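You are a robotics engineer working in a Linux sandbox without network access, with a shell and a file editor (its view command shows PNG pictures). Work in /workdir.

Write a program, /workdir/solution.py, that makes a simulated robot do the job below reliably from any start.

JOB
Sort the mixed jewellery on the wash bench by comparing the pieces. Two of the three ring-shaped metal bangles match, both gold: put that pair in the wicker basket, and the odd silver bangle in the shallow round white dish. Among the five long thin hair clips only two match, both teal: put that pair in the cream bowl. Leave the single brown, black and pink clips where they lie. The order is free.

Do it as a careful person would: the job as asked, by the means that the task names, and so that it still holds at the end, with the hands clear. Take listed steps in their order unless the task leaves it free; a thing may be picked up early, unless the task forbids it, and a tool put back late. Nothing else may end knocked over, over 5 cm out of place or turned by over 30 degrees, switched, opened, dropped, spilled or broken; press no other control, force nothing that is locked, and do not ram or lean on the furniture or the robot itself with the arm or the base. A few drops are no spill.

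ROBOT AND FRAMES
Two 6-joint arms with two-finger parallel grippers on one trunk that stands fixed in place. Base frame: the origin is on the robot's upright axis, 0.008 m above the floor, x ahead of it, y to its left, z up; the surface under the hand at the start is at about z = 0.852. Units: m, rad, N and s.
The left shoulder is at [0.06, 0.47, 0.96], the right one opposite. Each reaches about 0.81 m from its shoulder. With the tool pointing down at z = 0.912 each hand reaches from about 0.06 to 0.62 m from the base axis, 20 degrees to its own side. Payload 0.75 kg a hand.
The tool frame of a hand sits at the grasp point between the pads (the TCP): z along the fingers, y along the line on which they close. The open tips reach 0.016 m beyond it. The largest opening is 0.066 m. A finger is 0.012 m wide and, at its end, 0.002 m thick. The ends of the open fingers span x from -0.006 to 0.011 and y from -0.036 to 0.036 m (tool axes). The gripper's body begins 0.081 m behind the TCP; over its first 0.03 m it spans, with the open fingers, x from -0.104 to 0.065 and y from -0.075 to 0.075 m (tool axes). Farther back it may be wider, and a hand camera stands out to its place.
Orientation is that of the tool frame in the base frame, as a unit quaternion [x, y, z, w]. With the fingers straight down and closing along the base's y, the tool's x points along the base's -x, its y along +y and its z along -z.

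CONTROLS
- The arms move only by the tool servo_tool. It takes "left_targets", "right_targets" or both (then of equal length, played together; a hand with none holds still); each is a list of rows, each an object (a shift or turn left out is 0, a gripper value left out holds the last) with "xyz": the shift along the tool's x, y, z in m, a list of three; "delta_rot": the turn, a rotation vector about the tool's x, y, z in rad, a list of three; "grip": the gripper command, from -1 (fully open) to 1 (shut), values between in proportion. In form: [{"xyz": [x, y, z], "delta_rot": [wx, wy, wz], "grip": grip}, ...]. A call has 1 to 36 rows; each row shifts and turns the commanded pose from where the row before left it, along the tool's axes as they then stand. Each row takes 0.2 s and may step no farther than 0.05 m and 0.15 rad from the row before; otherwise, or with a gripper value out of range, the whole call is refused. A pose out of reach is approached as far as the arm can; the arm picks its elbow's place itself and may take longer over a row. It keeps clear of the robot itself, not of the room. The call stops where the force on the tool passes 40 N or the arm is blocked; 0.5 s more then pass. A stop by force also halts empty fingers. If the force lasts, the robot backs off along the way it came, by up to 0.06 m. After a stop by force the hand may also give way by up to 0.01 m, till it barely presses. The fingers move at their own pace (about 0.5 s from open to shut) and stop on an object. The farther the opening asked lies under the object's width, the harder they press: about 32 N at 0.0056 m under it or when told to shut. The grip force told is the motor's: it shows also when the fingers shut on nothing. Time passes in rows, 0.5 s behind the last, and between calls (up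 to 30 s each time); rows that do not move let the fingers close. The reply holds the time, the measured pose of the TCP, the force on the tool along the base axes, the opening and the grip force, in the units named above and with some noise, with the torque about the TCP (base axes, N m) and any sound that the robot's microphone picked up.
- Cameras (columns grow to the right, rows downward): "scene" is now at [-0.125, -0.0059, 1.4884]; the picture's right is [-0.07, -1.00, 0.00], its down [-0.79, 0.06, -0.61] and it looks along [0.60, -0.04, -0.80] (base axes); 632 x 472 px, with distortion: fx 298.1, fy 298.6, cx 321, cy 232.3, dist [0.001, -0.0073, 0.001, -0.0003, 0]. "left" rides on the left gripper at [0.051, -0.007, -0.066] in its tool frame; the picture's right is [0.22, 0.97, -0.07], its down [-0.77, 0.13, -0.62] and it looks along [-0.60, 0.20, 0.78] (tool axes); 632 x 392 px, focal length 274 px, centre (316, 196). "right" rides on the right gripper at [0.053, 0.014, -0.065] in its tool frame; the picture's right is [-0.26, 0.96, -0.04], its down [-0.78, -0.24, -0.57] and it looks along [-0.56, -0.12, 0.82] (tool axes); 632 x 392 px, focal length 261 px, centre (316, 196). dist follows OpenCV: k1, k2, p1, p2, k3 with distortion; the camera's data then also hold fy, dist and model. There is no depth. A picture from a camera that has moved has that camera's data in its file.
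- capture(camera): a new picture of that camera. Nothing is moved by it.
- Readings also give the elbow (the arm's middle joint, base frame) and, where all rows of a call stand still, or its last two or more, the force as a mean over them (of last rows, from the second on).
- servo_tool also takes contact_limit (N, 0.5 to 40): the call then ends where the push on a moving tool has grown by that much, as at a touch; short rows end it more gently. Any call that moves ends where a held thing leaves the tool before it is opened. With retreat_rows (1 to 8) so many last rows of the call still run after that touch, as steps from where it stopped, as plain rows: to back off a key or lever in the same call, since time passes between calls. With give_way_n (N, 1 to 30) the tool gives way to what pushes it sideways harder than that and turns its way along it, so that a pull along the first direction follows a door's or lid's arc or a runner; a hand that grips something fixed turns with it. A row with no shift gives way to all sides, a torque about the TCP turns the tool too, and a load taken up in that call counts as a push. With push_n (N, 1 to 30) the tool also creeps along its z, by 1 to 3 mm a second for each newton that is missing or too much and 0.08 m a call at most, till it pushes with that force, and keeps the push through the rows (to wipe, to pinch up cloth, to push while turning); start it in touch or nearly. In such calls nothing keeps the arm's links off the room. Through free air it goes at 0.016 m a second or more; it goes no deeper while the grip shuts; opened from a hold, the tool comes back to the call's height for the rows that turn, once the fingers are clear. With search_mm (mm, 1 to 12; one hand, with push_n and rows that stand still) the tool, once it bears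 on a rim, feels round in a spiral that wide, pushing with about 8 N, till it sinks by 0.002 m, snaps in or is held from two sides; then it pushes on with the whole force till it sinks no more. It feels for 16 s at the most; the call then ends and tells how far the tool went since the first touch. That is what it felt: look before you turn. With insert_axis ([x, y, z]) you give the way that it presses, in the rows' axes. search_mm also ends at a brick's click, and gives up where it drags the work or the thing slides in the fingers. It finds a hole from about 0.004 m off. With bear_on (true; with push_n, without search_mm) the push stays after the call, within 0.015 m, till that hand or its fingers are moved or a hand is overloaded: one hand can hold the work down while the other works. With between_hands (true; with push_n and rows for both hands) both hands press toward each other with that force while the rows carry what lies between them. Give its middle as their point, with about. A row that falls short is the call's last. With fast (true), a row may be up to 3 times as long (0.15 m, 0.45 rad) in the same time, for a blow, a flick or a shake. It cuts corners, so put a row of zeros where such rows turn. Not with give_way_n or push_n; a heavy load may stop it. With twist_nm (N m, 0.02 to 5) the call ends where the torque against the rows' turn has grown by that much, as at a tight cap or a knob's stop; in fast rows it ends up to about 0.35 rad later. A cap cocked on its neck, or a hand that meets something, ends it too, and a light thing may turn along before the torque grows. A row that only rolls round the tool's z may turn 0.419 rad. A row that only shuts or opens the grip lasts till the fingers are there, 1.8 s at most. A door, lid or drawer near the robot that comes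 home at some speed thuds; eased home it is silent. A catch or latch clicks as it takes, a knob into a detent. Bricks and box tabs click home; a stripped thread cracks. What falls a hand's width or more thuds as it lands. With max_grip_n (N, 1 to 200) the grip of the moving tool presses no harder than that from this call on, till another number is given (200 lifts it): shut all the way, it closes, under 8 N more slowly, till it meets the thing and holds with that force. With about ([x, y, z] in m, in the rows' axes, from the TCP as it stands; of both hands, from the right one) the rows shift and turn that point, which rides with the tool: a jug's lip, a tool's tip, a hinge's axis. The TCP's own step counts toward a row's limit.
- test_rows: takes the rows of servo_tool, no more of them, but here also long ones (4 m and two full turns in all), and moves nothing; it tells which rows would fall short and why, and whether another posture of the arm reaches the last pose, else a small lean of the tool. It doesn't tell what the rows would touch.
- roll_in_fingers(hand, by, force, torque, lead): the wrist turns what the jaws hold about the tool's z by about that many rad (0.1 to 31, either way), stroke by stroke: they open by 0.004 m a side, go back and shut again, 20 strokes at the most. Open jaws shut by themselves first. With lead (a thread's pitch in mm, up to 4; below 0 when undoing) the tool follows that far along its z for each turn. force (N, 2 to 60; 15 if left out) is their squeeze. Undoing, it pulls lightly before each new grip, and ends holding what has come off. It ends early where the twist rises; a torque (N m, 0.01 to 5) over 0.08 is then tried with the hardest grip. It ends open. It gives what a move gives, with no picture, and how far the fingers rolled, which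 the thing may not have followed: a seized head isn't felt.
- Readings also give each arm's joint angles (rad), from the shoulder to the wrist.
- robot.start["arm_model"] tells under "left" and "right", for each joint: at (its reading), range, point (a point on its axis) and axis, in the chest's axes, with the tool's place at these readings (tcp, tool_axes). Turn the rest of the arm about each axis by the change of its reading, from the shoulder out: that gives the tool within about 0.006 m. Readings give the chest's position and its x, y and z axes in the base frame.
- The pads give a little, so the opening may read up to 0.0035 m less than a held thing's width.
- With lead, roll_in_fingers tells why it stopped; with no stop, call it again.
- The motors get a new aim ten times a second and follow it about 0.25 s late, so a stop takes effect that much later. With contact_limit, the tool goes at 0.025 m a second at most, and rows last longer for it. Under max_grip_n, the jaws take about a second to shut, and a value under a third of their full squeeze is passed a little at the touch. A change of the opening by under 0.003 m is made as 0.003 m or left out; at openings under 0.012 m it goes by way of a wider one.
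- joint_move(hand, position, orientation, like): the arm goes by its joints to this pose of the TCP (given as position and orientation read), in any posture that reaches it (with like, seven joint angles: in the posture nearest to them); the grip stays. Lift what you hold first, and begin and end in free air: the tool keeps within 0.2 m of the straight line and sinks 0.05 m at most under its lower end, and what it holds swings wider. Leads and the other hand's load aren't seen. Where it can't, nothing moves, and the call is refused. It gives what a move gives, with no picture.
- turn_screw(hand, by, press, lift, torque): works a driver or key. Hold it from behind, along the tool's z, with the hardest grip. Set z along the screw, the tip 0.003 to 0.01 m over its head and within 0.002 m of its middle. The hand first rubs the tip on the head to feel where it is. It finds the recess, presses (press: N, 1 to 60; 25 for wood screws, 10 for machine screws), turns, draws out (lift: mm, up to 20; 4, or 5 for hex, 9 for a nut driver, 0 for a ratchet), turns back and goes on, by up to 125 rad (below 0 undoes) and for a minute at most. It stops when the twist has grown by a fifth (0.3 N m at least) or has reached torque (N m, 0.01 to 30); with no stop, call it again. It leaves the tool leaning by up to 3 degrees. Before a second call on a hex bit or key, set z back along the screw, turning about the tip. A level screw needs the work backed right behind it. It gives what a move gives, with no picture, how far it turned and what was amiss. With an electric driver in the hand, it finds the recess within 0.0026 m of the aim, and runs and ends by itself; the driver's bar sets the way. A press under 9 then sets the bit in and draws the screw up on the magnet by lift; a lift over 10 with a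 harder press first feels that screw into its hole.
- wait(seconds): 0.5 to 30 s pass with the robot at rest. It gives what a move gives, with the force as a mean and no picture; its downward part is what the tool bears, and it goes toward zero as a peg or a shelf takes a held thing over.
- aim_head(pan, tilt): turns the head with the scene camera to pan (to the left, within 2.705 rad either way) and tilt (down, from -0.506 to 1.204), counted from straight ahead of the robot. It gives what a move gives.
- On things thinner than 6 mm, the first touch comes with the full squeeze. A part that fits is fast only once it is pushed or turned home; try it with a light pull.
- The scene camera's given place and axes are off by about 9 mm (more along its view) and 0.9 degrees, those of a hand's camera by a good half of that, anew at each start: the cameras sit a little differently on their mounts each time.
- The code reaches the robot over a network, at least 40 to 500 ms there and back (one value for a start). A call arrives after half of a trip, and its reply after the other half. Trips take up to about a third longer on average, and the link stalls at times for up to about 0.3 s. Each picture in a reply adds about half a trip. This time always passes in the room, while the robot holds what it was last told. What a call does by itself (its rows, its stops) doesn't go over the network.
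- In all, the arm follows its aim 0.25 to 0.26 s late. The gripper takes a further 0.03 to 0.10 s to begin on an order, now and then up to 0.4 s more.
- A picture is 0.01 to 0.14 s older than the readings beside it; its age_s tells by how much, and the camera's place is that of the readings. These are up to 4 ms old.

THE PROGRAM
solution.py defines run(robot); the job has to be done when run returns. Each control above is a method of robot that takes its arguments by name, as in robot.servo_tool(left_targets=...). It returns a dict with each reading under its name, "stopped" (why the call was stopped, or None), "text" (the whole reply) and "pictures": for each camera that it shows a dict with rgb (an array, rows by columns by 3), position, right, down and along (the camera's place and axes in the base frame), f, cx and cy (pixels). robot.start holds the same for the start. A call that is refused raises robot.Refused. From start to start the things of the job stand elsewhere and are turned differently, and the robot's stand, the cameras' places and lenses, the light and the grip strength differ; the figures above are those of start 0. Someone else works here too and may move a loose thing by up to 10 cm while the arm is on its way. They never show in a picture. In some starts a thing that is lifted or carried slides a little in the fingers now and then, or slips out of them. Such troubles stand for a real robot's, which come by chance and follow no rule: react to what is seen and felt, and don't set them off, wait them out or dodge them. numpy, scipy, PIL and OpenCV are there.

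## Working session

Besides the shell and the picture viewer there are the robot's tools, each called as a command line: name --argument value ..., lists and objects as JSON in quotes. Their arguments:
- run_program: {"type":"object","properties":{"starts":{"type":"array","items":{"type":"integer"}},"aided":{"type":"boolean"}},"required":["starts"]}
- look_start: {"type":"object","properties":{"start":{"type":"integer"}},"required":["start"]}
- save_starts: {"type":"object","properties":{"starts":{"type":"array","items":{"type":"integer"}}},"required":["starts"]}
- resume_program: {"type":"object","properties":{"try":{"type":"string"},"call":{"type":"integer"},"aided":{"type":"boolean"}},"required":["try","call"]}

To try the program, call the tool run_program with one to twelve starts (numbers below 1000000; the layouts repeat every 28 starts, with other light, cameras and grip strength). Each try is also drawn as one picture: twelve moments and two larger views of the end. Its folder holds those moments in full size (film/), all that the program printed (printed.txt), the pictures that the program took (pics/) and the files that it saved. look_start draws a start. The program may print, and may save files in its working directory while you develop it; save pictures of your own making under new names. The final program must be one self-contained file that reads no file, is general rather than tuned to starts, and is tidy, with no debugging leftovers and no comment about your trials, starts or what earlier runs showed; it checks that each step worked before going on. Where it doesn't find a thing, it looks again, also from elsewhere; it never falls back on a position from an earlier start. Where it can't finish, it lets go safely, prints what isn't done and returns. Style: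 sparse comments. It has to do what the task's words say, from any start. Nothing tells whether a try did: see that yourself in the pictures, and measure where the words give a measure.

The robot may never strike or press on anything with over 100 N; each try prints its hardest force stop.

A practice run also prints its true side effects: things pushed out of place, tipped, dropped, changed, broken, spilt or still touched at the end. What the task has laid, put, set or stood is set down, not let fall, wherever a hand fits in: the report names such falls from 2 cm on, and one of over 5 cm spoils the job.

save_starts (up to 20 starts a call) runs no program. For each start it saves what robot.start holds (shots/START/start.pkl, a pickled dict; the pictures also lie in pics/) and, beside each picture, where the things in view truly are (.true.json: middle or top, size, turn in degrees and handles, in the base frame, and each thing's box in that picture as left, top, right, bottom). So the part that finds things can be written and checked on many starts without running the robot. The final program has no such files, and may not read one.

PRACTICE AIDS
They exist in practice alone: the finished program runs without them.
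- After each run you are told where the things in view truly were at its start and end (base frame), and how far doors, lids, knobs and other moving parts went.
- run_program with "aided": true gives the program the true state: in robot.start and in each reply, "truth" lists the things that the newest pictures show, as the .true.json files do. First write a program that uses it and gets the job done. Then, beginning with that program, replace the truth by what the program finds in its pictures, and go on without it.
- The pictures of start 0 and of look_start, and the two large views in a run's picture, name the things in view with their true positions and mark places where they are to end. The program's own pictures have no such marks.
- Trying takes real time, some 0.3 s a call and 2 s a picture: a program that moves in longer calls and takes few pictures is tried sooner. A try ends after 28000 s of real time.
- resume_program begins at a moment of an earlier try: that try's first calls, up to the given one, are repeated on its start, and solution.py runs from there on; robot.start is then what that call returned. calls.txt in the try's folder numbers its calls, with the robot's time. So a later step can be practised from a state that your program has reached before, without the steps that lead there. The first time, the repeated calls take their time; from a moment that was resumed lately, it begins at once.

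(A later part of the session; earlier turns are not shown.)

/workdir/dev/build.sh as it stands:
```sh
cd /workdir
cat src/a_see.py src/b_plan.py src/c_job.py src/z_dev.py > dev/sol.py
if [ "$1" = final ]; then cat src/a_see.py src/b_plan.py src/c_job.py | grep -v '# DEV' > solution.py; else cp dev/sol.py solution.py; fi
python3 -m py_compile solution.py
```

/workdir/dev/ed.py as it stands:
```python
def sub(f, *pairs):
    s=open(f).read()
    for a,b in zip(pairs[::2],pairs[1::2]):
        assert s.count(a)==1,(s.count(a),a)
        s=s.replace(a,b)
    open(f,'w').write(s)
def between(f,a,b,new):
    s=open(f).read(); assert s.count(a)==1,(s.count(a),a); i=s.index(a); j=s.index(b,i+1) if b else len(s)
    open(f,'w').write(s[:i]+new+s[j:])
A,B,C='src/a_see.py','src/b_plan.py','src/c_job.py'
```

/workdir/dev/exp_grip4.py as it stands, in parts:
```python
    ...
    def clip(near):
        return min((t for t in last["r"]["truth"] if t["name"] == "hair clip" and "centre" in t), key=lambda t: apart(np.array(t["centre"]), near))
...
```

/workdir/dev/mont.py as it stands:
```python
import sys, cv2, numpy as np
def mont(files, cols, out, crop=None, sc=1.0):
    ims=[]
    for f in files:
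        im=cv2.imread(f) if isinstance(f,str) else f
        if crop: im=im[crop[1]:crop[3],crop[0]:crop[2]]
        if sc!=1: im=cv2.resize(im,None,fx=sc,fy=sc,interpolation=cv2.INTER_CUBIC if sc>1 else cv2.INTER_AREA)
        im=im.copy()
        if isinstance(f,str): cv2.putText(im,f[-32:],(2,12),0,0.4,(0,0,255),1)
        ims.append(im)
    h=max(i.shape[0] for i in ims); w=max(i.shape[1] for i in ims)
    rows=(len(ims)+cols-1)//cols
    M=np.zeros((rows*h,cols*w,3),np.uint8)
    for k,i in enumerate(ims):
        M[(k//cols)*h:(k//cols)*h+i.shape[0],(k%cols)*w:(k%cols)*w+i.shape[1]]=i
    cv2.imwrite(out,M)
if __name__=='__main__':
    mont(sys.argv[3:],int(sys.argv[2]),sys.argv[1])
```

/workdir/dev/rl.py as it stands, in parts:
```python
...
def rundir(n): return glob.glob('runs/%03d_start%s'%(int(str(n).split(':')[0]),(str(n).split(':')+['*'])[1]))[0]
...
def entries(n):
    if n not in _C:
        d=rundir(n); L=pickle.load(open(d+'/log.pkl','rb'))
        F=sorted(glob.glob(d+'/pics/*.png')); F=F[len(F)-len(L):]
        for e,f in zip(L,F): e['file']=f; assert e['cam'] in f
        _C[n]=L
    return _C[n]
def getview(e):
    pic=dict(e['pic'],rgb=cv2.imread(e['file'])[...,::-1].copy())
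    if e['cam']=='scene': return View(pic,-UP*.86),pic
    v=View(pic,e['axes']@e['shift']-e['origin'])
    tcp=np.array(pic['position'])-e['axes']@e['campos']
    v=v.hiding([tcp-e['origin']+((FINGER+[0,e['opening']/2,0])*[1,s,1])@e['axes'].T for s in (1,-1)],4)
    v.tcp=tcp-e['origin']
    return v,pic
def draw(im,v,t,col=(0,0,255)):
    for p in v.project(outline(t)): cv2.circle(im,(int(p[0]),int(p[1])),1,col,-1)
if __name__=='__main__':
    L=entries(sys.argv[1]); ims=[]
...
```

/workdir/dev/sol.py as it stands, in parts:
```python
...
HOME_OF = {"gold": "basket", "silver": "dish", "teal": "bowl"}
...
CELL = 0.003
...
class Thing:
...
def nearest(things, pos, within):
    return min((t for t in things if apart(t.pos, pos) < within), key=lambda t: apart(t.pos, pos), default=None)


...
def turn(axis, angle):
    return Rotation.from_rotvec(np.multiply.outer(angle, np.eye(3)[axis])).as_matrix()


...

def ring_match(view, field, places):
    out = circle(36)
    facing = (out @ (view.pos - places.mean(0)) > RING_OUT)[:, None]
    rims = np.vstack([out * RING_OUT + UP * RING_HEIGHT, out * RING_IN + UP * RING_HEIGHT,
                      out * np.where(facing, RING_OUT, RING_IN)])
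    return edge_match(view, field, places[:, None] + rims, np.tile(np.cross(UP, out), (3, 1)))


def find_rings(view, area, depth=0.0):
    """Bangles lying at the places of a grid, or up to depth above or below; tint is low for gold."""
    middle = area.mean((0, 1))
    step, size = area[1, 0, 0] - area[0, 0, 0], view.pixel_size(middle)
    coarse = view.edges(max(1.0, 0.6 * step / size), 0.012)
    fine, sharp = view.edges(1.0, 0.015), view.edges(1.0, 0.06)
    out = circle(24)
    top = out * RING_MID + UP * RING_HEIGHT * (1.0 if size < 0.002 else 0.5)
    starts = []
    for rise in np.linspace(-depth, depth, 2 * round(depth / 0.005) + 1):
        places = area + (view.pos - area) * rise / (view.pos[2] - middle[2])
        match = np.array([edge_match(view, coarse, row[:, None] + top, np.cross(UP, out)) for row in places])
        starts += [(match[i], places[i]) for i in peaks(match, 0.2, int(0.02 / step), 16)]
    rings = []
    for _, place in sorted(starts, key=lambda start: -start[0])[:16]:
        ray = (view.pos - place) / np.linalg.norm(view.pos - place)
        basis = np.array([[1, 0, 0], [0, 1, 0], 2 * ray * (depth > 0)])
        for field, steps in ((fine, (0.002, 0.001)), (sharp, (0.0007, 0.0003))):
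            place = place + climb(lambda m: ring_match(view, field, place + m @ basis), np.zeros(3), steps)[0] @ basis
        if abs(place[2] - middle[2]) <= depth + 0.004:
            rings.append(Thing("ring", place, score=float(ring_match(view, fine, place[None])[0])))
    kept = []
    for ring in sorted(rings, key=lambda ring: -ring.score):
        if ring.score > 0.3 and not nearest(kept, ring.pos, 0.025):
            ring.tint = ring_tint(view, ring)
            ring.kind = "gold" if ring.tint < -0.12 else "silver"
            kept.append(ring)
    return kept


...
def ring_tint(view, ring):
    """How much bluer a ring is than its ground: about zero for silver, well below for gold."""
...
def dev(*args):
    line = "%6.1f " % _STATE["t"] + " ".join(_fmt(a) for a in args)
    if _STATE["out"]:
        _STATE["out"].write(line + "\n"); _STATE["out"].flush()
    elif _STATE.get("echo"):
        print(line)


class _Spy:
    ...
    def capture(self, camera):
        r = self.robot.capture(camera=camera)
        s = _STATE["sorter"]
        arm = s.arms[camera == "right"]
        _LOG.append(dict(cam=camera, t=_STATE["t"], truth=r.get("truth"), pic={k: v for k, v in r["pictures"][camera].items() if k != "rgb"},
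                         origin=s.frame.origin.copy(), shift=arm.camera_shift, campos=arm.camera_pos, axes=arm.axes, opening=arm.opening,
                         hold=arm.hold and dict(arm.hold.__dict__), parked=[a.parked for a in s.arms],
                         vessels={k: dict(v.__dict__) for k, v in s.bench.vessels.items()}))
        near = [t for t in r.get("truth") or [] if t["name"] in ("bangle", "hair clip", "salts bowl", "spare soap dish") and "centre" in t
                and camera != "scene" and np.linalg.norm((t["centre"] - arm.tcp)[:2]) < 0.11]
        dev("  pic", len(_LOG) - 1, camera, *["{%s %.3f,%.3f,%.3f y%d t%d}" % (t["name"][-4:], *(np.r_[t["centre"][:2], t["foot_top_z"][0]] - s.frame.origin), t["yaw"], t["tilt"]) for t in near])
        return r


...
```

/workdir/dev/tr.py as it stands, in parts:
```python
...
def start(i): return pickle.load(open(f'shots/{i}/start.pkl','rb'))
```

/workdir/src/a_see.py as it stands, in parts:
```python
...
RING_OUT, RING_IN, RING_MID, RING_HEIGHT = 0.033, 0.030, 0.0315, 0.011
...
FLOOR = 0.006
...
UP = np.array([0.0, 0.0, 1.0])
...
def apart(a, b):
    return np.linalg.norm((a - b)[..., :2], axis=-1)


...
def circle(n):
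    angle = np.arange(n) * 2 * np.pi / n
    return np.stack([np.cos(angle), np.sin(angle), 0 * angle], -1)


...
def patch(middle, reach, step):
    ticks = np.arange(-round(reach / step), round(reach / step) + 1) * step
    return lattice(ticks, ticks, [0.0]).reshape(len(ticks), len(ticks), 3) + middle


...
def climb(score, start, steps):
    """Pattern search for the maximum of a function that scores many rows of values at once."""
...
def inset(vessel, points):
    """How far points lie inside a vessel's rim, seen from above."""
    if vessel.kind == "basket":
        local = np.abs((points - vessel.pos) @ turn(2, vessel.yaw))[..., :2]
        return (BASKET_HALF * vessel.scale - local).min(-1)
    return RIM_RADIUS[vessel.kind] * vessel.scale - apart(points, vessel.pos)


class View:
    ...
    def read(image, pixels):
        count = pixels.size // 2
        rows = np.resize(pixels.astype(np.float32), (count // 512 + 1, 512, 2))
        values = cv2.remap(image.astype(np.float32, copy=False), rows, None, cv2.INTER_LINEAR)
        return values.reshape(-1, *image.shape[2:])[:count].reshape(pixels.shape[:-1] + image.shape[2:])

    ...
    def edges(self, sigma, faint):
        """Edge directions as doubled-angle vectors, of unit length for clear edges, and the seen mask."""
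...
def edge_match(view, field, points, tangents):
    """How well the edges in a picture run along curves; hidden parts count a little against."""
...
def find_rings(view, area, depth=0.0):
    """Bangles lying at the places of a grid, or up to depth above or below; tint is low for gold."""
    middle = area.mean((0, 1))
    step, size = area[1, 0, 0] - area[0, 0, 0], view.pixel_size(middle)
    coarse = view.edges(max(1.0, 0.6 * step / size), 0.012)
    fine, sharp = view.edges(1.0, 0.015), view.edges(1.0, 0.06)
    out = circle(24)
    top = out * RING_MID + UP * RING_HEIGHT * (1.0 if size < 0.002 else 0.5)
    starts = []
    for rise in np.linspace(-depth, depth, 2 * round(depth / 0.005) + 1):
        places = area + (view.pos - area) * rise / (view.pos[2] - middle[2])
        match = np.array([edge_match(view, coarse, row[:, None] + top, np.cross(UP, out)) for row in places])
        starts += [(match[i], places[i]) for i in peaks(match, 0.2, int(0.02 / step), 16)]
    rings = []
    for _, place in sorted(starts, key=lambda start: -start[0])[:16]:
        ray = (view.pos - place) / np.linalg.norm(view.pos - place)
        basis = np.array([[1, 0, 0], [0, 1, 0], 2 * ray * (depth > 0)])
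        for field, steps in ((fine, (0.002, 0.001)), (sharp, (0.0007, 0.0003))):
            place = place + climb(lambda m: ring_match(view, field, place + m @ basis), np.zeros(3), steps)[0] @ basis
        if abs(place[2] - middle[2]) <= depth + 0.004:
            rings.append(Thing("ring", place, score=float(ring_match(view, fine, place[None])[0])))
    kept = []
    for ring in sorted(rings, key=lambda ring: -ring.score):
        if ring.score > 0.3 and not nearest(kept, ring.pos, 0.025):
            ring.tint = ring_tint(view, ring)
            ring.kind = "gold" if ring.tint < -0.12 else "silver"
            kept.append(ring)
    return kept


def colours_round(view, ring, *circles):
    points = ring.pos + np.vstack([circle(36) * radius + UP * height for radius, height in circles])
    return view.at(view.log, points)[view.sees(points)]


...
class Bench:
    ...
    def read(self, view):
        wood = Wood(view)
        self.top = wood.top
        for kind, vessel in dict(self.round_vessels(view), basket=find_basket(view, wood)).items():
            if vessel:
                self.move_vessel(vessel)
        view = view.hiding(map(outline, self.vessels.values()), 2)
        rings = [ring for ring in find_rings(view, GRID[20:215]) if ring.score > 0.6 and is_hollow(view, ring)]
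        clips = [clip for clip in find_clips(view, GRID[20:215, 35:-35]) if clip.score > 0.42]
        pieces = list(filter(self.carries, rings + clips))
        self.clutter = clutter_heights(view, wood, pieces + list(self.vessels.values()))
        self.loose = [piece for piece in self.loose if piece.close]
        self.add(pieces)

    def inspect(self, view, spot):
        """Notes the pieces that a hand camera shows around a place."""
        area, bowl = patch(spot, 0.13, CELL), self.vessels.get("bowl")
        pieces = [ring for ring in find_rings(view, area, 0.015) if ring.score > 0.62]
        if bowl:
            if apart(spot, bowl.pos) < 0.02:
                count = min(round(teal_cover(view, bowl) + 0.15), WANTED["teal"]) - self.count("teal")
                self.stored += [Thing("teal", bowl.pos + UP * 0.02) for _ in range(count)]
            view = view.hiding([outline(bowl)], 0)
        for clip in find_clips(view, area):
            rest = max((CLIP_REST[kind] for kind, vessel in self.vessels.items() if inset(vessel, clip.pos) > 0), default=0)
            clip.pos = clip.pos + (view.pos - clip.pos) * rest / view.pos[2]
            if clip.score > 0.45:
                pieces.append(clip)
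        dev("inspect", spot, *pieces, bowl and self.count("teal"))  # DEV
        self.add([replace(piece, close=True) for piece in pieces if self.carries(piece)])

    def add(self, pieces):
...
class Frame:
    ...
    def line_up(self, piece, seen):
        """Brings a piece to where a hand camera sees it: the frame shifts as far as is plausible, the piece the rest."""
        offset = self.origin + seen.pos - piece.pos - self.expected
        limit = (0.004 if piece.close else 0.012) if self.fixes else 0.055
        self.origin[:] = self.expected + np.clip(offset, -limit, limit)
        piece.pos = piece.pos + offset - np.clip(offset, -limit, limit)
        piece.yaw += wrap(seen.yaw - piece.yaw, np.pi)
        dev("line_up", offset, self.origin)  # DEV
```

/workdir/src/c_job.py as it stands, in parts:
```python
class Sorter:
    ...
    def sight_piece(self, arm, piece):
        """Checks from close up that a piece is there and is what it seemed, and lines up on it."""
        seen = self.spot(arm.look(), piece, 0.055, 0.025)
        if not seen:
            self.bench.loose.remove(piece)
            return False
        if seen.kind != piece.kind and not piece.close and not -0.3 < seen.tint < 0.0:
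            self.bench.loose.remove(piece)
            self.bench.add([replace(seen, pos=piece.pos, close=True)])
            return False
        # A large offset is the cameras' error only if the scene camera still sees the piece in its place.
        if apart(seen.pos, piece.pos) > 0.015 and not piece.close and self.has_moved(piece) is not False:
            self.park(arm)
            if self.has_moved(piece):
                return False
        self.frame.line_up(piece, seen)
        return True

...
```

```bash
cd /workdir && cat > /tmp/e2.py <<'E'
import sys; sys.path.insert(0,'dev')
from ed import *
sub(A,'''            ring.kind = "gold" if ring.tint < -0.12 else "silver"
''','''            ring.kind = metal(ring.tint)
''','''def colours_round(''','''def metal(tint):
    return "gold" if tint < -0.17 else "silver"


def colours_round(''',
'if ring.score > 0.6 and is_hollow','if ring.score > 0.62 and is_hollow',
'''        pieces = [ring for ring in find_rings(view, area, 0.015) if ring.score > 0.62]
''','''        pieces = [ring for ring in find_rings(view, area, 0.015) if ring.score > 0.62]
        for ring in pieces:
            ring.pos[2] = FLOOR * any(inset(vessel, ring.pos) > 0 for vessel in self.vessels.values())
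''',
'''        limit = (0.004 if piece.close else 0.012) if self.fixes else 0.055
        self.origin[:] = self.expected + np.clip(offset, -limit, limit)
        piece.pos = piece.pos + offset - np.clip(offset, -limit, limit)
''','''        limit = (0.004 if piece.close else 0.012) if self.fixes else 0.055
        rest = (offset - np.clip(offset, -limit, limit)) * [1, 1, 0]
        self.origin[:] = self.expected + offset - rest
        piece.pos = piece.pos + rest
''')
sub(C,'''        if seen.kind != piece.kind and not piece.close and not -0.3 < seen.tint < 0.0:
            self.bench.loose.remove(piece)
            self.bench.add([replace(seen, pos=piece.pos, close=True)])
''','''        tint = (seen.tint + piece.tint) / 2
        if piece.kind not in ("teal", metal(tint)) and not piece.close:
            self.bench.loose.remove(piece)
            self.bench.add([replace(piece, kind=metal(tint), tint=tint, close=True)])
''')
E
python3 /tmp/e2.py && sh dev/build.sh; awk '$1>=250 && $1<=340' runs/018_start16/dev.txt | grep 'pic.*left\|spot\|line_up\|touch\|grasp' | sed 's/{\(clip\|bowl\|dish\)[^}]*}//g; s/ y0 k1.00//g; s/  */ /g' | cut -c1-150
```

```text
 251.7 grasp <silver 0.558,-0.024,0.000 s0.88 t-0.12> left 41 -8 0.026 4.303 dish
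 257.6 pic 49 left {ngle 0.555,-0.022,-0.001 y-159 t0}
 257.6 spot <silver 0.557,-0.043,-0.007 s0.74 t-0.03> <silver 0.582,-0.053,-0.027 s0.72 t-0.06>
 257.6 line_up [-0.0015 -0.0185 -0.0074] [-0.014 -0.0099 0.8625]
 261.0 pic 51 left {ngle 0.556,-0.010,0.007 y-159 t0}
 261.0 spot <silver 0.556,-0.018,0.005 s0.59 t0.12>
 261.0 line_up [-0.0035 0.0006 -0.0022] [-0.016 0.0027 0.8677]
 263.2 pic 52 left {ngle 0.558,-0.023,0.001 y-159 t0} 
 263.2 spot
 268.8 grasp <silver 0.560,-0.022,0.000 s0.89 t-0.09> left 41 -8 0.026 4.656 dish
 275.6 pic 54 left {ngle 0.556,-0.020,-0.001 y-158 t0}
 275.6 spot <silver 0.563,-0.039,-0.008 s0.74 t-0.05>
 275.6 line_up [ 0.003 -0.0162 -0.0084] [-0.0096 -0.01 0.8615]
 279.8 pic 56 left {ngle 0.553,-0.008,0.008 y-158 t0}
 279.8 spot <silver 0.558,-0.020,0.003 s0.54 t0.16>
 279.8 line_up [ 0.0012 -0.0056 -0.0058] [-0.0113 -0.0036 0.8641]
 282.0 pic 57 left {ngle 0.554,-0.014,0.005 y-158 t0}
 282.0 spot
 287.8 grasp <silver 0.560,-0.022,0.000 s0.89 t-0.09> left 35 -16 0.026 4.766 dish
 293.8 pic 59 left {ngle 0.556,-0.020,-0.001 y-158 t0}
 293.8 spot <silver 0.559,-0.035,-0.004 s0.73 t0.04>
 293.8 line_up [-0.0012 -0.0125 -0.004 ] [-0.0138 -0.01 0.8659]
 296.8 pic 60 left {ngle 0.557,-0.008,0.003 y-158 t0}
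 296.8 spot <silver 0.554,-0.015,0.002 s0.63 t0.13>
 296.8 line_up [-0.0068 -0.0045 -0.0023] [-0.0193 -0.0025 0.8676]
 298.1 pic 61 left {ngle 0.562,-0.016,0.001 y-158 t0} 
 298.1 spot <silver 0.555,-0.023,0.000 s0.59 t0.13>
 298.1 line_up [-0.0115 -0.0042 -0.0022] [-0.0241 -0.0021 0.8677]
 300.2 pic 62 left {ngle 0.567,-0.016,0.001 y-158 t0} 
 300.2 spot <silver 0.567,-0.030,-0.007 s0.58 t0.06>
 300.2 line_up [-0.004 -0.0116 -0.0087] [-0.0165 -0.0096 0.8612]
 304.2 touch [-0.0057 0.0047 0.0176]
 311.4 grasp <silver 0.559,-0.023,0.000 s0.88 t-0.11> left 41 -8 0.026 4.742 dish
 317.5 pic 64 left {ngle 0.556,-0.020,-0.001 y-158 t0}
 317.5 spot <silver 0.558,-0.028,-0.006 s0.80 t0.04>
 317.5 line_up [-0.0009 -0.0054 -0.0055] [-0.0134 -0.0034 0.8644]
 320.6 pic 65 left {ngle 0.556,-0.015,0.005 y-158 t0}
 320.6 spot <silver 0.561,-0.029,-0.005 s0.63 t0.05>
 320.6 line_up [ 0.0016 -0.0117 -0.0106] [-0.0109 -0.0096 0.8593]
 321.8 pic 66 left {ngle 0.554,-0.008,0.010 y-158 t0}
 321.8 spot <silver 0.556,-0.013,0.009 s0.64 t0.10>
 321.8 line_up [-0.0016 -0.0024 -0.0017] [-0.0141 -0.0004 0.8682]
 324.0 pic 67 left {ngle 0.557,-0.018,0.001 y-158 t0}
 324.0 spot <silver 0.558,-0.031,-0.007 s0.51 t0.11>
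 324.0 line_up [-0.0022 -0.0112 -0.0082] [-0.0148 -0.0091 0.8617]
 332.4 touch [0.0047 0.0057 0.0102]
```

```bash
cd /workdir && python3 dev/rl.py 18:16 49 51 52 62
```

```text
(no output)
```

View /workdir/dev/m0.png

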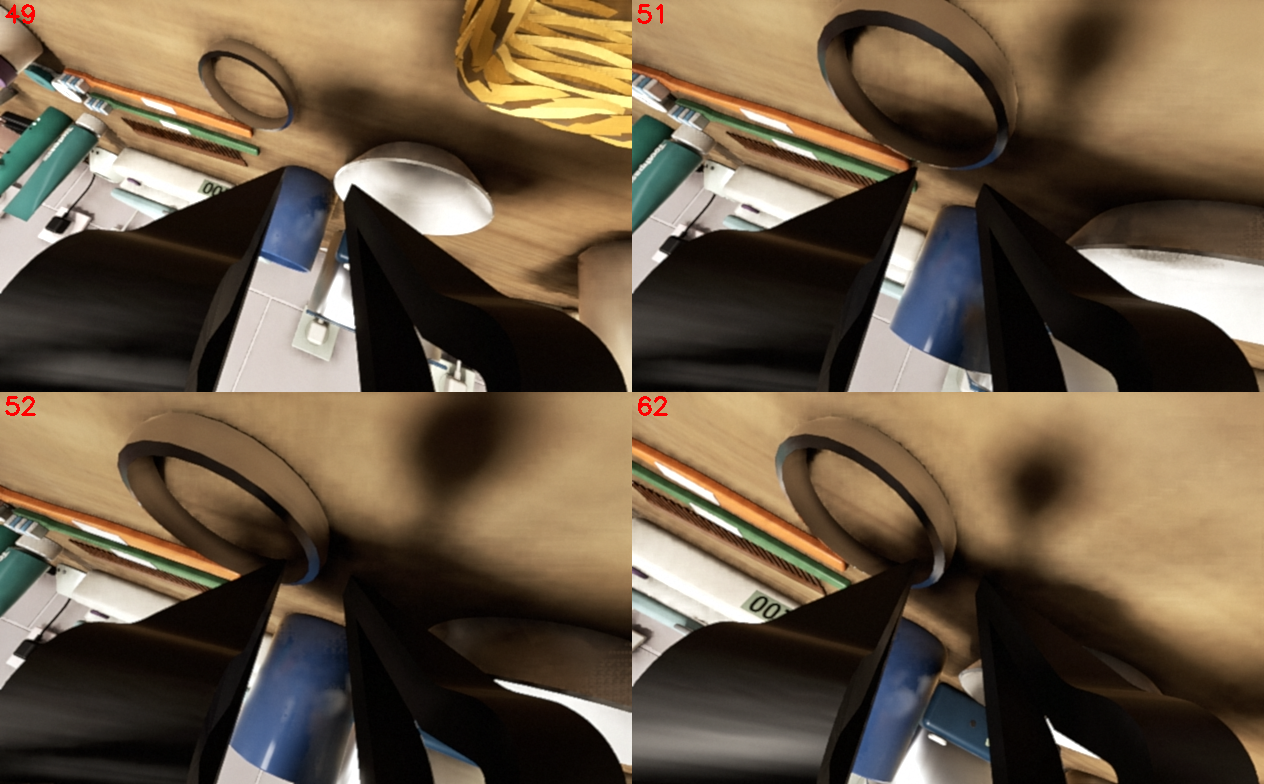

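```bash
cd /workdir && cat > dev/t_tilt.py <<'E'
from rl import *
from multiprocessing import Pool
def rmatch(view,field,fits,rin=RING_IN):
    out=circle(36)
    facing=(out@(view.pos-fits[0,:3])>RING_OUT)[:,None]
    rims=np.vstack([out*RING_OUT+UP*RING_HEIGHT,out*rin+UP*RING_HEIGHT,out*np.where(facing,RING_OUT,rin)])
    R=Rotation.from_rotvec(-np.c_[fits[:,3:5],0*fits[:,0]]).as_matrix()
    return edge_match(view,field,fits[:,None,:3]+rims@R,np.tile(np.cross(UP,out),(3,1))@R)
def job(name):
    cv2.setNumThreads(1)
    L=entries(name); lines=open(rundir(name)+'/dev.txt').read().split('\n'); res=[name]; kind=None
    for a,b in zip(lines,lines[1:]):
        w=a.split()
        if len(w)>2 and w[1]=='grasp': kind=w[2][1:]; P=np.array(eval(w[3]))
        if len(w)>2 and w[1]=='release': kind=None
        if kind=='silver' and len(w)>3 and w[1]=='pic' and w[3]!='scene' and ' spot' in b:
            e=L[int(w[2])]; v,_=getview(e)
            T=[t for t in e['truth'] if t['name']=='bangle' and 'centre' in t and apart(np.array(t['centre']),P)<.05]
            if not T: continue
            t=np.r_[T[0]['centre'][:2],T[0]['foot_top_z'][0]]-e['origin']
            rs=find_rings(v,patch(t*[1,1,0],.02,.002),.01)
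            if not rs: res.append('  %s none'%w[2]); continue
            r=rs[0]; ray=(v.pos-r.pos)/np.linalg.norm(v.pos-r.pos)
            basis=np.zeros((5,5)); basis[0,0]=basis[1,1]=1; basis[2,:3]=2*ray; basis[3,3]=basis[4,4]=25
            f=np.r_[r.pos,0,0]
            for field,steps in ((v.edges(2.5,.015),(.002,.001)),(v.edges(1.0,.015),(.001,)),(v.edges(1,.06),(.0007,.0003))):
                f=f+climb(lambda m:rmatch(v,field,f+m@basis),np.zeros(5),steps)[0]@basis
            s=rmatch(v,v.edges(1,.015),f[None])[0]
            mm=lambda x:'%4d%4d%4d'%tuple(np.round(1000*x))
            res.append('  %3s d%3d old %s s%.2f  new %s s%.2f tilt %3d%3d'%(w[2],1000*np.linalg.norm(v.pos-t),mm(r.pos-t),r.score,mm(f[:3]-t),s,*np.degrees(f[3:])))
    return '\n'.join(res)
if __name__=='__main__':
    for r in Pool(2).map(job,sys.argv[1:]): print(r)
E
time python3 dev/t_tilt.py 18:16 18:26 18:14 18:18 18:27 11:10
```

```text
18:16
   49 d191 old    2 -21  -7 s0.74  new   -1 -15   0 s0.75 tilt   2 -4
   51 d 98 old    0  -8  -1 s0.59  new   -1  -9  -1 s0.80 tilt   3 -4
   52 d 96 old   -4 -14  -4 s0.49  new   -4 -10  -2 s0.78 tilt   3 -4
   54 d192 old    7 -19  -8 s0.74  new    2 -10   1 s0.77 tilt   3 -5
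   56 d101 old    5 -12  -5 s0.54  new    2  -9   1 s0.74 tilt   3 -5
   57 d 97 old    1 -12  -2 s0.50  new    1 -10   0 s0.67 tilt   3 -5
   59 d196 old    3 -15  -3 s0.73  new    1 -12   2 s0.78 tilt   3 -4
   60 d109 old   -2  -7  -2 s0.64  new   -1  -7  -1 s0.78 tilt   3 -5
   61 d104 old   -1 -13  -7 s0.58  new   -4  -9  -1 s0.77 tilt   3 -5
   62 d107 old   -3 -12  -4 s0.61  new   -4  -9  -1 s0.76 tilt   4 -5
   64 d193 old    1  -6  -3 s0.79  new    4  -9  -5 s0.86 tilt   2 -5
   65 d108 old    5 -15 -10 s0.63  new    3  -9  -3 s0.82 tilt   2 -5
   66 d105 old    2  -5  -1 s0.64  new    4  -8  -3 s0.83 tilt   2 -5
   67 d100 old    1 -14  -7 s0.51  new    7 -19  -8 s0.64 tilt   1 -8
18:26
   42 d197 old   12   9 -13 s0.45  new   57   6 -41 s0.54 tilt -10  5
   43 d189 old    4   5  -8 s0.74  new   11   4 -12 s0.74 tilt  -3  6
   46 d195 old    8   8 -11 s0.42  new   71   3 -51 s0.51 tilt -12  2
   49 d204 old    8   5 -12 s0.75  new    7   5 -12 s0.77 tilt  -2  3
   50 d113 old   16   4 -13 s0.54  new    2   6  -5 s0.65 tilt  -1  4
   51 d107 old   10   7  -9 s0.55  new    4   6  -5 s0.70 tilt  -1  4
   52 d105 old    8   6  -8 s0.56  new    3   5  -5 s0.73 tilt  -1  4
   54 d195 old    2  -1  -5 s0.80  new    0   0  -3 s0.84 tilt  -1  4
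   55 d113 old    0   2  -3 s0.65  new    1   2  -3 s0.77 tilt  -1  4
   56 d111 old    5   1  -6 s0.61  new    1   2  -4 s0.75 tilt   0  4
   57 d113 old   -1   2  -3 s0.66  new    1   2  -3 s0.80 tilt  -1  4
18:14
   44 d193 old   -1  -5  -7 s0.64  new   -5  -8  -4 s0.77 tilt   5  3
   46 d170 old    5 -10 -16 s0.64  new   -6 -11  -9 s0.80 tilt   6  3
   47 d 92 old  -11 -11   0 s0.63  new   -2 -13  -2 s0.76 tilt   6  4
   48 d 89 old  -12  -9   0 s0.64  new   -2 -12  -3 s0.75 tilt   6  4
   49 d 84 old  -14  -8   1 s0.65  new   -3 -12  -2 s0.76 tilt   6  4
18:18
   41 d188 old   10   4  11 s0.80  new   11   2  10 s0.85 tilt  -3  0
   42 d111 old    4   5  10 s0.74  new    8   3   8 s0.81 tilt  -2  1
   43 d106 old    9   5   7 s0.54  new    9   4   7 s0.66 tilt  -2  0
   44 d110 old    4   5  10 s0.72  new    8   3   7 s0.82 tilt  -2  0
18:27
   37 d185 old   -2   8  -3 s0.80  new   -4   5  -2 s0.85 tilt   0  3
   38 d 92 old   -5   3  -1 s0.72  new   -3   5  -2 s0.83 tilt   0  3
   39 d 94 old   -4   3  -1 s0.66  new   -2   5  -2 s0.81 tilt   0  3
   42 d184 old   -2   7  -4 s0.82  new   -3   5  -3 s0.86 tilt   0  3
   43 d 92 old   -5   2  -1 s0.72  new   -3   5  -2 s0.82 tilt   0  3
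   44 d 94 old   -1   5  -2 s0.65  new   -2   5  -2 s0.82 tilt   0  2
   45 d 94 old   -5   3  -1 s0.67  new   -3   5  -2 s0.81 tilt   0  3
11:10
   33 d200 old    3  -2   8 s0.72  new    4  -4   6 s0.73 tilt  -2  0
   34 d121 old    2  -4   4 s0.62  new    2  -4   4 s0.70 tilt  -2  0
   36 d190 old    3  -4   6 s0.75  new    3  -4   5 s0.80 tilt  -3  0
   37 d106 old   -1   0   7 s0.78  new    3  -2   5 s0.85 tilt  -2  1
   38 d 99 old    4  -5   5 s0.63  new    3  -2   5 s0.70 tilt  -1  0
   39 d101 old    1  -1   6 s0.75  new    3  -2   5 s0.81 tilt  -2  1
real	0m5.142s
user	0m9.532s
sys	0m0.264s
```

```bash
cd /workdir && cp dev/sol.py dev/sol_old.py && cat > /tmp/e3.py <<'E'
import sys; sys.path.insert(0,'dev')
from ed import *
between(A,'def ring_match(','def find_rings(','''def ring_match(view, field, fits):
    """How well bangles (x, y, z, tilt about x, tilt about y) match the edges in a picture."""
    out = circle(36)
    facing = (out @ (view.pos - fits[0, :3]) > RING_OUT)[:, None]
    rims = np.vstack([out * RING_OUT + UP * RING_HEIGHT, out * RING_IN + UP * RING_HEIGHT,
                      out * np.where(facing, RING_OUT, RING_IN)])
    tilts = turn(0, -fits[:, 3]) @ turn(1, -fits[:, 4])
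    match = edge_match(view, field, fits[:, None, :3] + rims @ tilts, np.tile(np.cross(UP, out), (3, 1)) @ tilts)
    return match - (fits[:, 3:] ** 2).sum(1)


def fit_ring(view, stages, place, freedoms):
    """Refines a bangle's place; after x and y, the freedoms are its distance and its two tilts."""
    basis = np.diag([1.0, 1.0, 0.0, 25.0, 25.0])
    basis[2, :3] = 2 * (view.pos - place) / np.linalg.norm(view.pos - place)
    basis, fit = basis[:freedoms], np.r_[place, 0, 0]
    for field, steps in stages:
        change, score = climb(lambda changes: ring_match(view, field, fit + changes @ basis), np.zeros(freedoms), steps)
        fit += change @ basis
    return Thing("ring", fit[:3], score=score)


def distinct(rings):
    kept = []
    for ring in sorted(rings, key=lambda ring: -ring.score):
        if ring.score > 0.3 and not nearest(kept, ring.pos, 0.025):
            kept.append(ring)
    return kept


''')
between(A,'''    rings = []
    for _, place in sorted(starts''','def metal(','''    stages = [(fine, (0.002, 0.001)), (sharp, (0.0007, 0.0003)), (fine, (0.0,))]
    starts = sorted(starts, key=lambda start: -start[0])[:16]
    rings = distinct(fit_ring(view, stages, place, 3 if depth else 2) for _, place in starts)
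    if depth:
        # A hand leans by some degrees more or less than it reads, so the bench seems tilted.
        stages.insert(0, (view.edges(2.5, 0.015), (0.002, 0.001)))
        rings = distinct(fit_ring(view, stages, ring.pos, 5) for ring in rings[:5])
    rings = [ring for ring in rings if abs(ring.pos[2] - middle[2]) < depth + 0.006]
    for ring in rings:
        ring.tint = ring_tint(view, ring)
        ring.kind = metal(ring.tint)
    return rings


''')
E
python3 /tmp/e3.py && sh dev/build.sh && cat > dev/t_ph.py <<'E'
# true and false ring scores, old against new, on the logged hand pictures
from rl import *
import sol_old, time
from multiprocessing import Pool
def job(name):
    cv2.setNumThreads(1)
    L=entries(name); lines=open(rundir(name)+'/dev.txt').read().split('\n'); res=[]; kind=None; stage=0
    for a,b in zip(lines,lines[1:]):
        w=a.split()
        if len(w)<3: continue
        if w[1]=='grasp': kind=w[2][1:]; P=np.array(eval(w[3]))*[1,1,0]; stage='far'
        if w[1]=='release': stage='put'
        if kind in('gold','silver') and w[1]=='pic' and w[3]!='scene' and (' spot' in b or ' rim ' in b):
            e=L[int(w[2])]; v,_=getview(e); st=stage
            T=[np.r_[t['centre'][:2],t['foot_top_z'][0]]-e['origin'] for t in e['truth'] if t['name']=='bangle' and 'centre' in t]
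            if stage=='put':
                P=e['vessels'][HOME_OF[kind]]['pos']+UP*FLOOR
                if ' rim ' in b: st='empty'
                elif kind=='gold' and T: P=min(T,key=lambda t:apart(t,v.tcp))*[1,1,0]+UP*FLOOR
            reach,depth=dict(far=(.055,.025),near=(.02,.01),put=(.04,.01),empty=(.04,.01))[st]
            if st=='near' and T: P=min(T,key=lambda t:apart(t,P))*[1,1,0]
            row=[name,w[2],kind,st]
            for m in (sol_old,sol):
                t0=time.process_time()
                rs=[r for r in m.find_rings(v,patch(P,reach,CELL if reach>.04 else .002),depth) if apart(r.pos,P)<reach]
                ok=lambda r:st!='empty' and any(apart(r.pos,t)<.02 for t in T)
                row+=[max([r.score for r in rs if ok(r)],default=0),max([r.score for r in rs if not ok(r)],default=0),time.process_time()-t0]
            res.append(row)
            if stage=='far': stage='near'
    return res
if __name__=='__main__':
    R=sum(Pool(2).map(job,sys.argv[1:]),[])
    for kind in('gold','silver'):
        for st in('far','near','put','empty'):
            X=np.array([r[4:] for r in R if r[2]==kind and r[3]==st])
            if len(X):
                print(kind,st,len(X))
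                for n,o in(('old',0),('new',3)): print('   ',n,'true',np.round(np.quantile(X[:,o],[0,.05,.15,.5]),2),'false',np.round(np.quantile(X[:,o+1],[.5,.85,.95,1]),2),'%.2fs'%X[:,o+2].mean())
    for r in R:
        if r[3]!='empty' and (r[7]<.6 or r[8]>r[7]-.05): print(*r[:4],np.round(r[4:6],2),np.round(r[7:9],2))
E
time python3 dev/t_ph.py $(cat dev/R.txt | cut -d' ' -f5-)
```

```text
gold far 55
    old true [0.78 0.8  0.82 0.85] false [0.   0.   0.39 0.48] 0.18s
    new true [0.78 0.8  0.82 0.85] false [0.   0.   0.39 0.49] 0.28s
gold near 66
    old true [0.63 0.68 0.75 0.8 ] false [0. 0. 0. 0.] 0.08s
    new true [0.72 0.75 0.78 0.82] false [0. 0. 0. 0.] 0.13s
gold put 50
    old true [0.48 0.65 0.67 0.74] false [0.   0.   0.   0.37] 0.13s
    new true [0.   0.29 0.68 0.75] false [0. 0. 0. 0.] 0.23s
silver far 38
    old true [0.   0.44 0.68 0.76] false [0.43 0.64 0.67 0.74] 0.19s
    new true [0.   0.61 0.75 0.79] false [0.   0.52 0.73 0.84] 0.38s
silver near 58
    old true [0.   0.51 0.56 0.65] false [0. 0. 0. 0.] 0.10s
    new true [0.56 0.66 0.69 0.76] false [0. 0. 0. 0.] 0.20s
silver put 27
    old true [0.   0.45 0.56 0.66] false [0.33 0.49 0.61 0.74] 0.15s
    new true [0.   0.   0.   0.68] false [0.   0.41 0.66 0.75] 0.32s
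silver empty 25
    old true [0. 0. 0. 0.] false [0.3  0.35 0.39 0.43] 0.16s
    new true [0. 0. 0. 0.] false [0.   0.38 0.41 0.44] 0.28s
9:15 27 silver put [0.67 0.58] [0.  0.6]
9:17 25 silver far [0.7  0.48] [0.75 0.84]
10:4 13 gold put [0.66 0.  ] [0 0]
10:4 36 silver put [0.68 0.  ] [0.   0.68]
10:7 46 silver put [0.44 0.48] [0.53 0.42]
11:10 14 gold put [0.69 0.37] [0 0]
11:11 36 silver near [0.57 0.  ] [0.56 0.  ]
11:12 37 silver put [0.6  0.33] [0.6  0.36]
17:17 41 silver far [0.72 0.61] [0.77 0.84]
18:14 54 silver put [0.47 0.43] [0.55 0.  ]
18:16 49 silver far [0.   0.74] [0.75 0.71]
18:16 72 silver put [0.6 0. ] [0 0]
18:18 49 silver put [0.62 0.74] [0.   0.75]
18:21 45 silver put [0.58 0.47] [0 0]
18:22 17 gold put [0.48 0.  ] [0 0]
18:26 42 silver far [0.45 0.33] [0.   0.33]
18:26 46 silver far [0.43 0.36] [0.44 0.39]
real	1m4.480s
user	2m2.665s
sys	0m2.535s
```

```bash
cd /workdir && cat > dev/t_x.py <<'E'
from rl import *
import sol_old, inspect
src=inspect.getsource(sol.find_rings).replace('< depth + 0.006','< 1'); ns=dict(vars(sol)); exec(src,ns)
ims=[]
for a in sys.argv[1:]:
    name,k,kind,st=a.split(',')
    e=entries(name)[int(k)]; v,_=getview(e)
    T=[np.r_[t['centre'][:2],t['foot_top_z'][0]]-e['origin'] for t in e['truth'] if t['name']=='bangle' and 'centre' in t]
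    t=min(T,key=lambda t:apart(t,v.tcp+.09*e['axes'][:,2])); P=t*[1,1,0]+UP*FLOOR*(st=='put')
    reach,depth=dict(far=(.055,.025),put=(.04,.01))[st]
    im=cv2.imread(e['file']); print(a,'true',np.round(t*1000))
    for n,f in(('old',sol_old.find_rings),('new',ns['find_rings'])):
        rs=f(v,patch(P,reach,CELL if reach>.04 else .002),depth)
        print('   ',n,*['%s %.2f'%(np.round((r.pos-t)*1000),r.score) for r in rs[:3]])
    for r,c in zip(rs,((0,0,255),(0,255,0))): draw(im,v,r,c)
    ims.append(im)
mont(ims,3,'dev/m0.png',sc=.8)
E
python3 dev/t_x.py 9:17,25,silver,far 17:17,41,silver,far 18:16,49,silver,far 10:4,13,gold,put 10:4,36,silver,put 11:10,14,gold,put 18:18,49,silver,put 18:16,72,silver,put 18:22,17,gold,put
```

```text
9:17,25,silver,far true [ 550. -104.   -0.]
    old [ -7.  -6. -15.] 0.70 [ 15. -32.  21.] 0.46 [ 59. -34.   2.] 0.44
    new [ 29. -28.  25.] 0.84 [ -7.  -6. -14.] 0.76 [-69.   9.  29.] 0.44
17:17,41,silver,far true [ 551. -101.   -1.]
    old [  4. -10. -21.] 0.72 [ 48. -36.   2.] 0.46 [106. -51. -21.] 0.45
    new [ 15. -36.  16.] 0.81 [ -6.  -7. -15.] 0.77
18:16,49,silver,far true [555. -22.  -1.]
    old [  2. -21.  -6.] 0.74 [76. 24. -9.] 0.41 [19. 26. 18.] 0.38
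    new [ -1. -15.  -0.] 0.75 [ 27. -28. -27.] 0.70 [ 76.  25. -10.] 0.39
10:4,13,gold,put true [420.  52.   5.]
    old [  8. -10.  -1.] 0.71 [-35.  36.   0.] 0.32
    new [ 6. -9. -0.] 0.77 [-35.  36.   0.] 0.34
10:4,36,silver,put true [557.  -8.   5.]
    old [ 17.   3. -12.] 0.68
    new [12.  1. -8.] 0.70
11:10,14,gold,put true [433.  97.   4.]
    old [ 0. -5. -4.] 0.66
    new [ 2. -5. -8.] 0.68
18:18,49,silver,put true [556.  77.   4.]
    old [ 22. -16.  -8.] 0.74
    new [ 24. -17. -10.] 0.75
18:16,72,silver,put true [590. 107.   5.]
    old [ 12. -15. -10.] 0.60 [-10.   7.   5.] 0.52
    new [ 45. -23. -34.] 0.66 [-42.   4.  35.] 0.53
18:22,17,gold,put true [480.  66.   4.]
    old [ 1.  4. -5.] 0.71 [ 49. -45. -11.] 0.33
    new [ 0.  4. -5.] 0.71 [ 51. -46. -13.] 0.34
```

View /workdir/dev/m0.png

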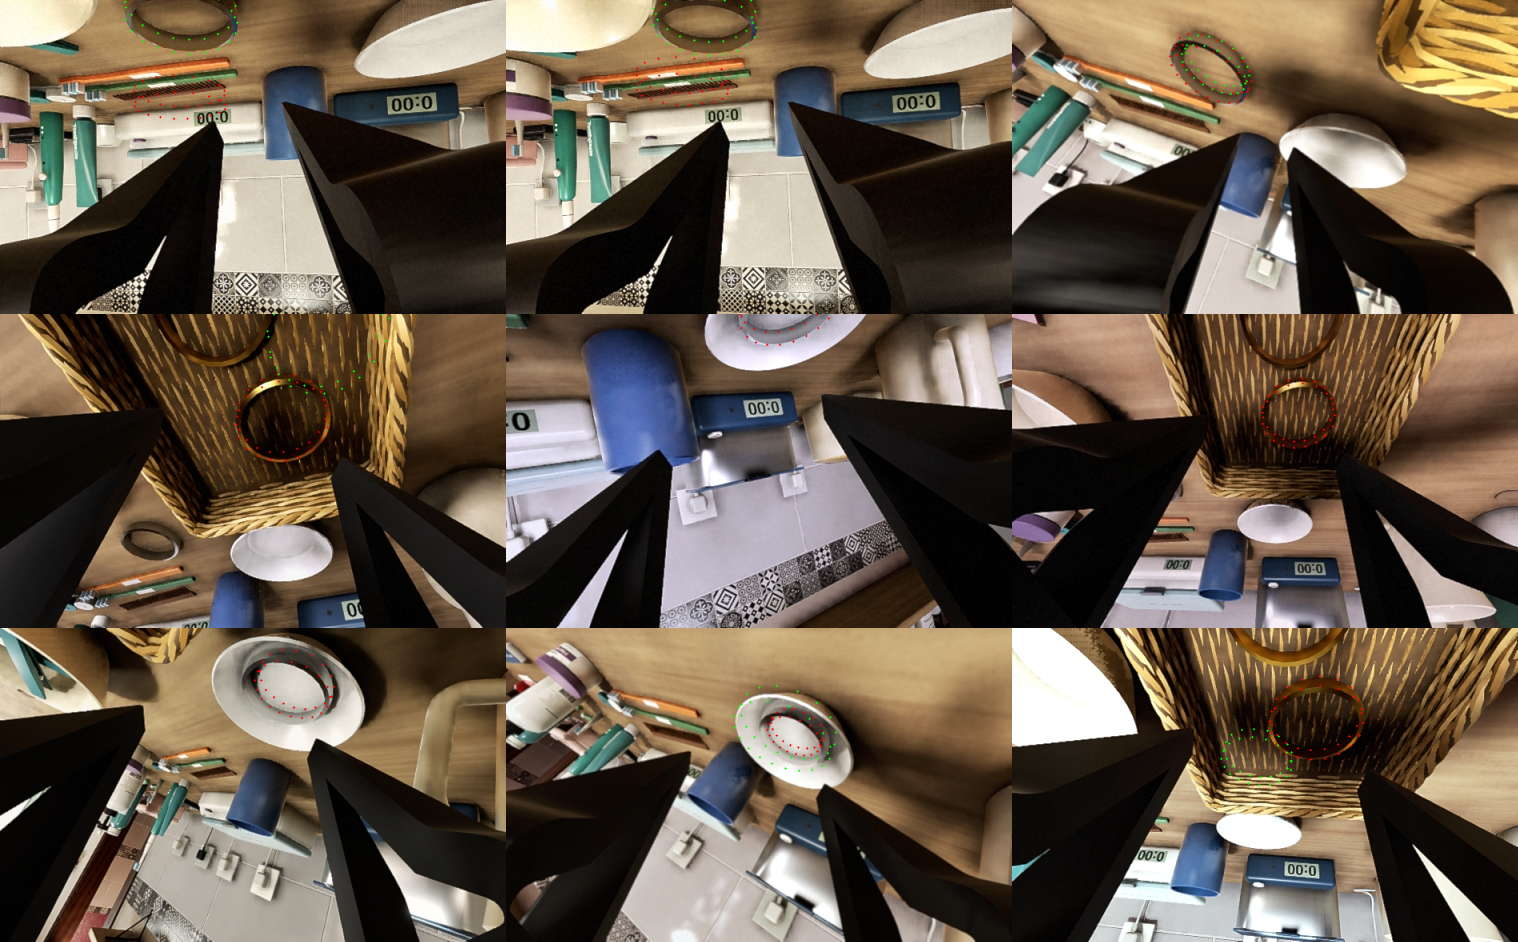

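```bash
cd /workdir && cat > /tmp/e4.py <<'E'
import sys; sys.path.insert(0,'dev')
from ed import *
sub(A,'''    match = edge_match(view, field, fits[:, None, :3] + rims @ tilts, np.tile(np.cross(UP, out), (3, 1)) @ tilts)
    return match - (fits[:, 3:] ** 2).sum(1)
''','''    return edge_match(view, field, fits[:, None, :3] + rims @ tilts, np.tile(np.cross(UP, out), (3, 1)) @ tilts)
''')
between(A,'def fit_ring(','def distinct(','''def fit_ring(view, stages, place, freedoms):
    """Refines a bangle's place; after x and y, the freedoms are its distance and its two tilts."""
    basis = np.diag([1.0, 1.0, 0.0, 25.0, 25.0])
    basis[2, :3] = 2 * (view.pos - place) / np.linalg.norm(view.pos - place)
    basis, best = basis[:freedoms], np.zeros(freedoms)

    def match(field, changes):
        return ring_match(view, field, np.r_[place, 0, 0] + changes) - changes ** 2 @ [150, 150, 150, 4, 4]

    for field, steps in stages:
        best, score = climb(lambda rows: match(field, rows @ basis), best, steps)
    return Thing("ring", place + best @ basis[:, :3], score=score)


''')
sub('dev/t_ph.py',"key=lambda t:apart(t,v.tcp))*[1,1,0]+UP*FLOOR","key=lambda t:apart(t,v.tcp+.1*e['axes'][:,2]-.02*e['axes'][:,0]))*[1,1,0]+UP*FLOOR","any(apart(r.pos,t)<.02 for","any(apart(r.pos,t)<(.033 if st=='put' else .022) for")
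E
python3 /tmp/e4.py && sh dev/build.sh && python3 dev/t_ph.py $(cat dev/R.txt | cut -d' ' -f5-)
```

```text
gold far 55
    old true [0.78 0.8  0.82 0.85] false [0.   0.   0.39 0.48] 0.19s
    new true [0.78 0.81 0.82 0.85] false [0.   0.   0.33 0.42] 0.26s
gold near 66
    old true [0.63 0.68 0.75 0.8 ] false [0. 0. 0. 0.] 0.08s
    new true [0.7  0.74 0.78 0.81] false [0. 0. 0. 0.] 0.14s
gold put 50
    old true [0.62 0.66 0.69 0.74] false [0.   0.   0.   0.31] 0.13s
    new true [0.64 0.67 0.7  0.75] false [0. 0. 0. 0.] 0.20s
silver far 38
    old true [0.43 0.57 0.7  0.76] false [0.39 0.62 0.66 0.72] 0.20s
    new true [0.43 0.58 0.72 0.78] false [0.33 0.67 0.69 0.71] 0.34s
silver near 58
    old true [0.   0.51 0.56 0.65] false [0. 0. 0. 0.] 0.10s
    new true [0.55 0.63 0.67 0.74] false [0. 0. 0. 0.] 0.20s
silver put 27
    old true [0.   0.47 0.56 0.67] false [0.   0.   0.23 0.35] 0.16s
    new true [0.   0.5  0.59 0.69] false [0.  0.  0.  0.4] 0.25s
silver empty 25
    old true [0. 0. 0. 0.] false [0.3  0.35 0.39 0.43] 0.16s
    new true [0. 0. 0. 0.] false [0.32 0.36 0.4  0.43] 0.22s
10:7 36 silver far [0.59 0.  ] [0.6 0. ]
10:7 46 silver put [0.48 0.33] [0.51 0.  ]
10:7 47 silver put [0 0] [0 0]
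11:10 33 silver far [0.72 0.6 ] [0.72 0.68]
11:12 37 silver put [0.6 0. ] [0.59 0.  ]
17:17 47 silver put [0.59 0.35] [0.6 0. ]
18:14 54 silver put [0.47 0.  ] [0.5 0. ]
18:16 49 silver far [0.74 0.72] [0.74 0.71]
18:16 54 silver far [0.74 0.36] [0.72 0.69]
18:16 56 silver near [0.54 0.  ] [0.55 0.  ]
18:16 72 silver put [0.6 0. ] [0.59 0.  ]
18:26 42 silver far [0.45 0.33] [0.46 0.33]
18:26 46 silver far [0.43 0.36] [0.43 0.37]
```

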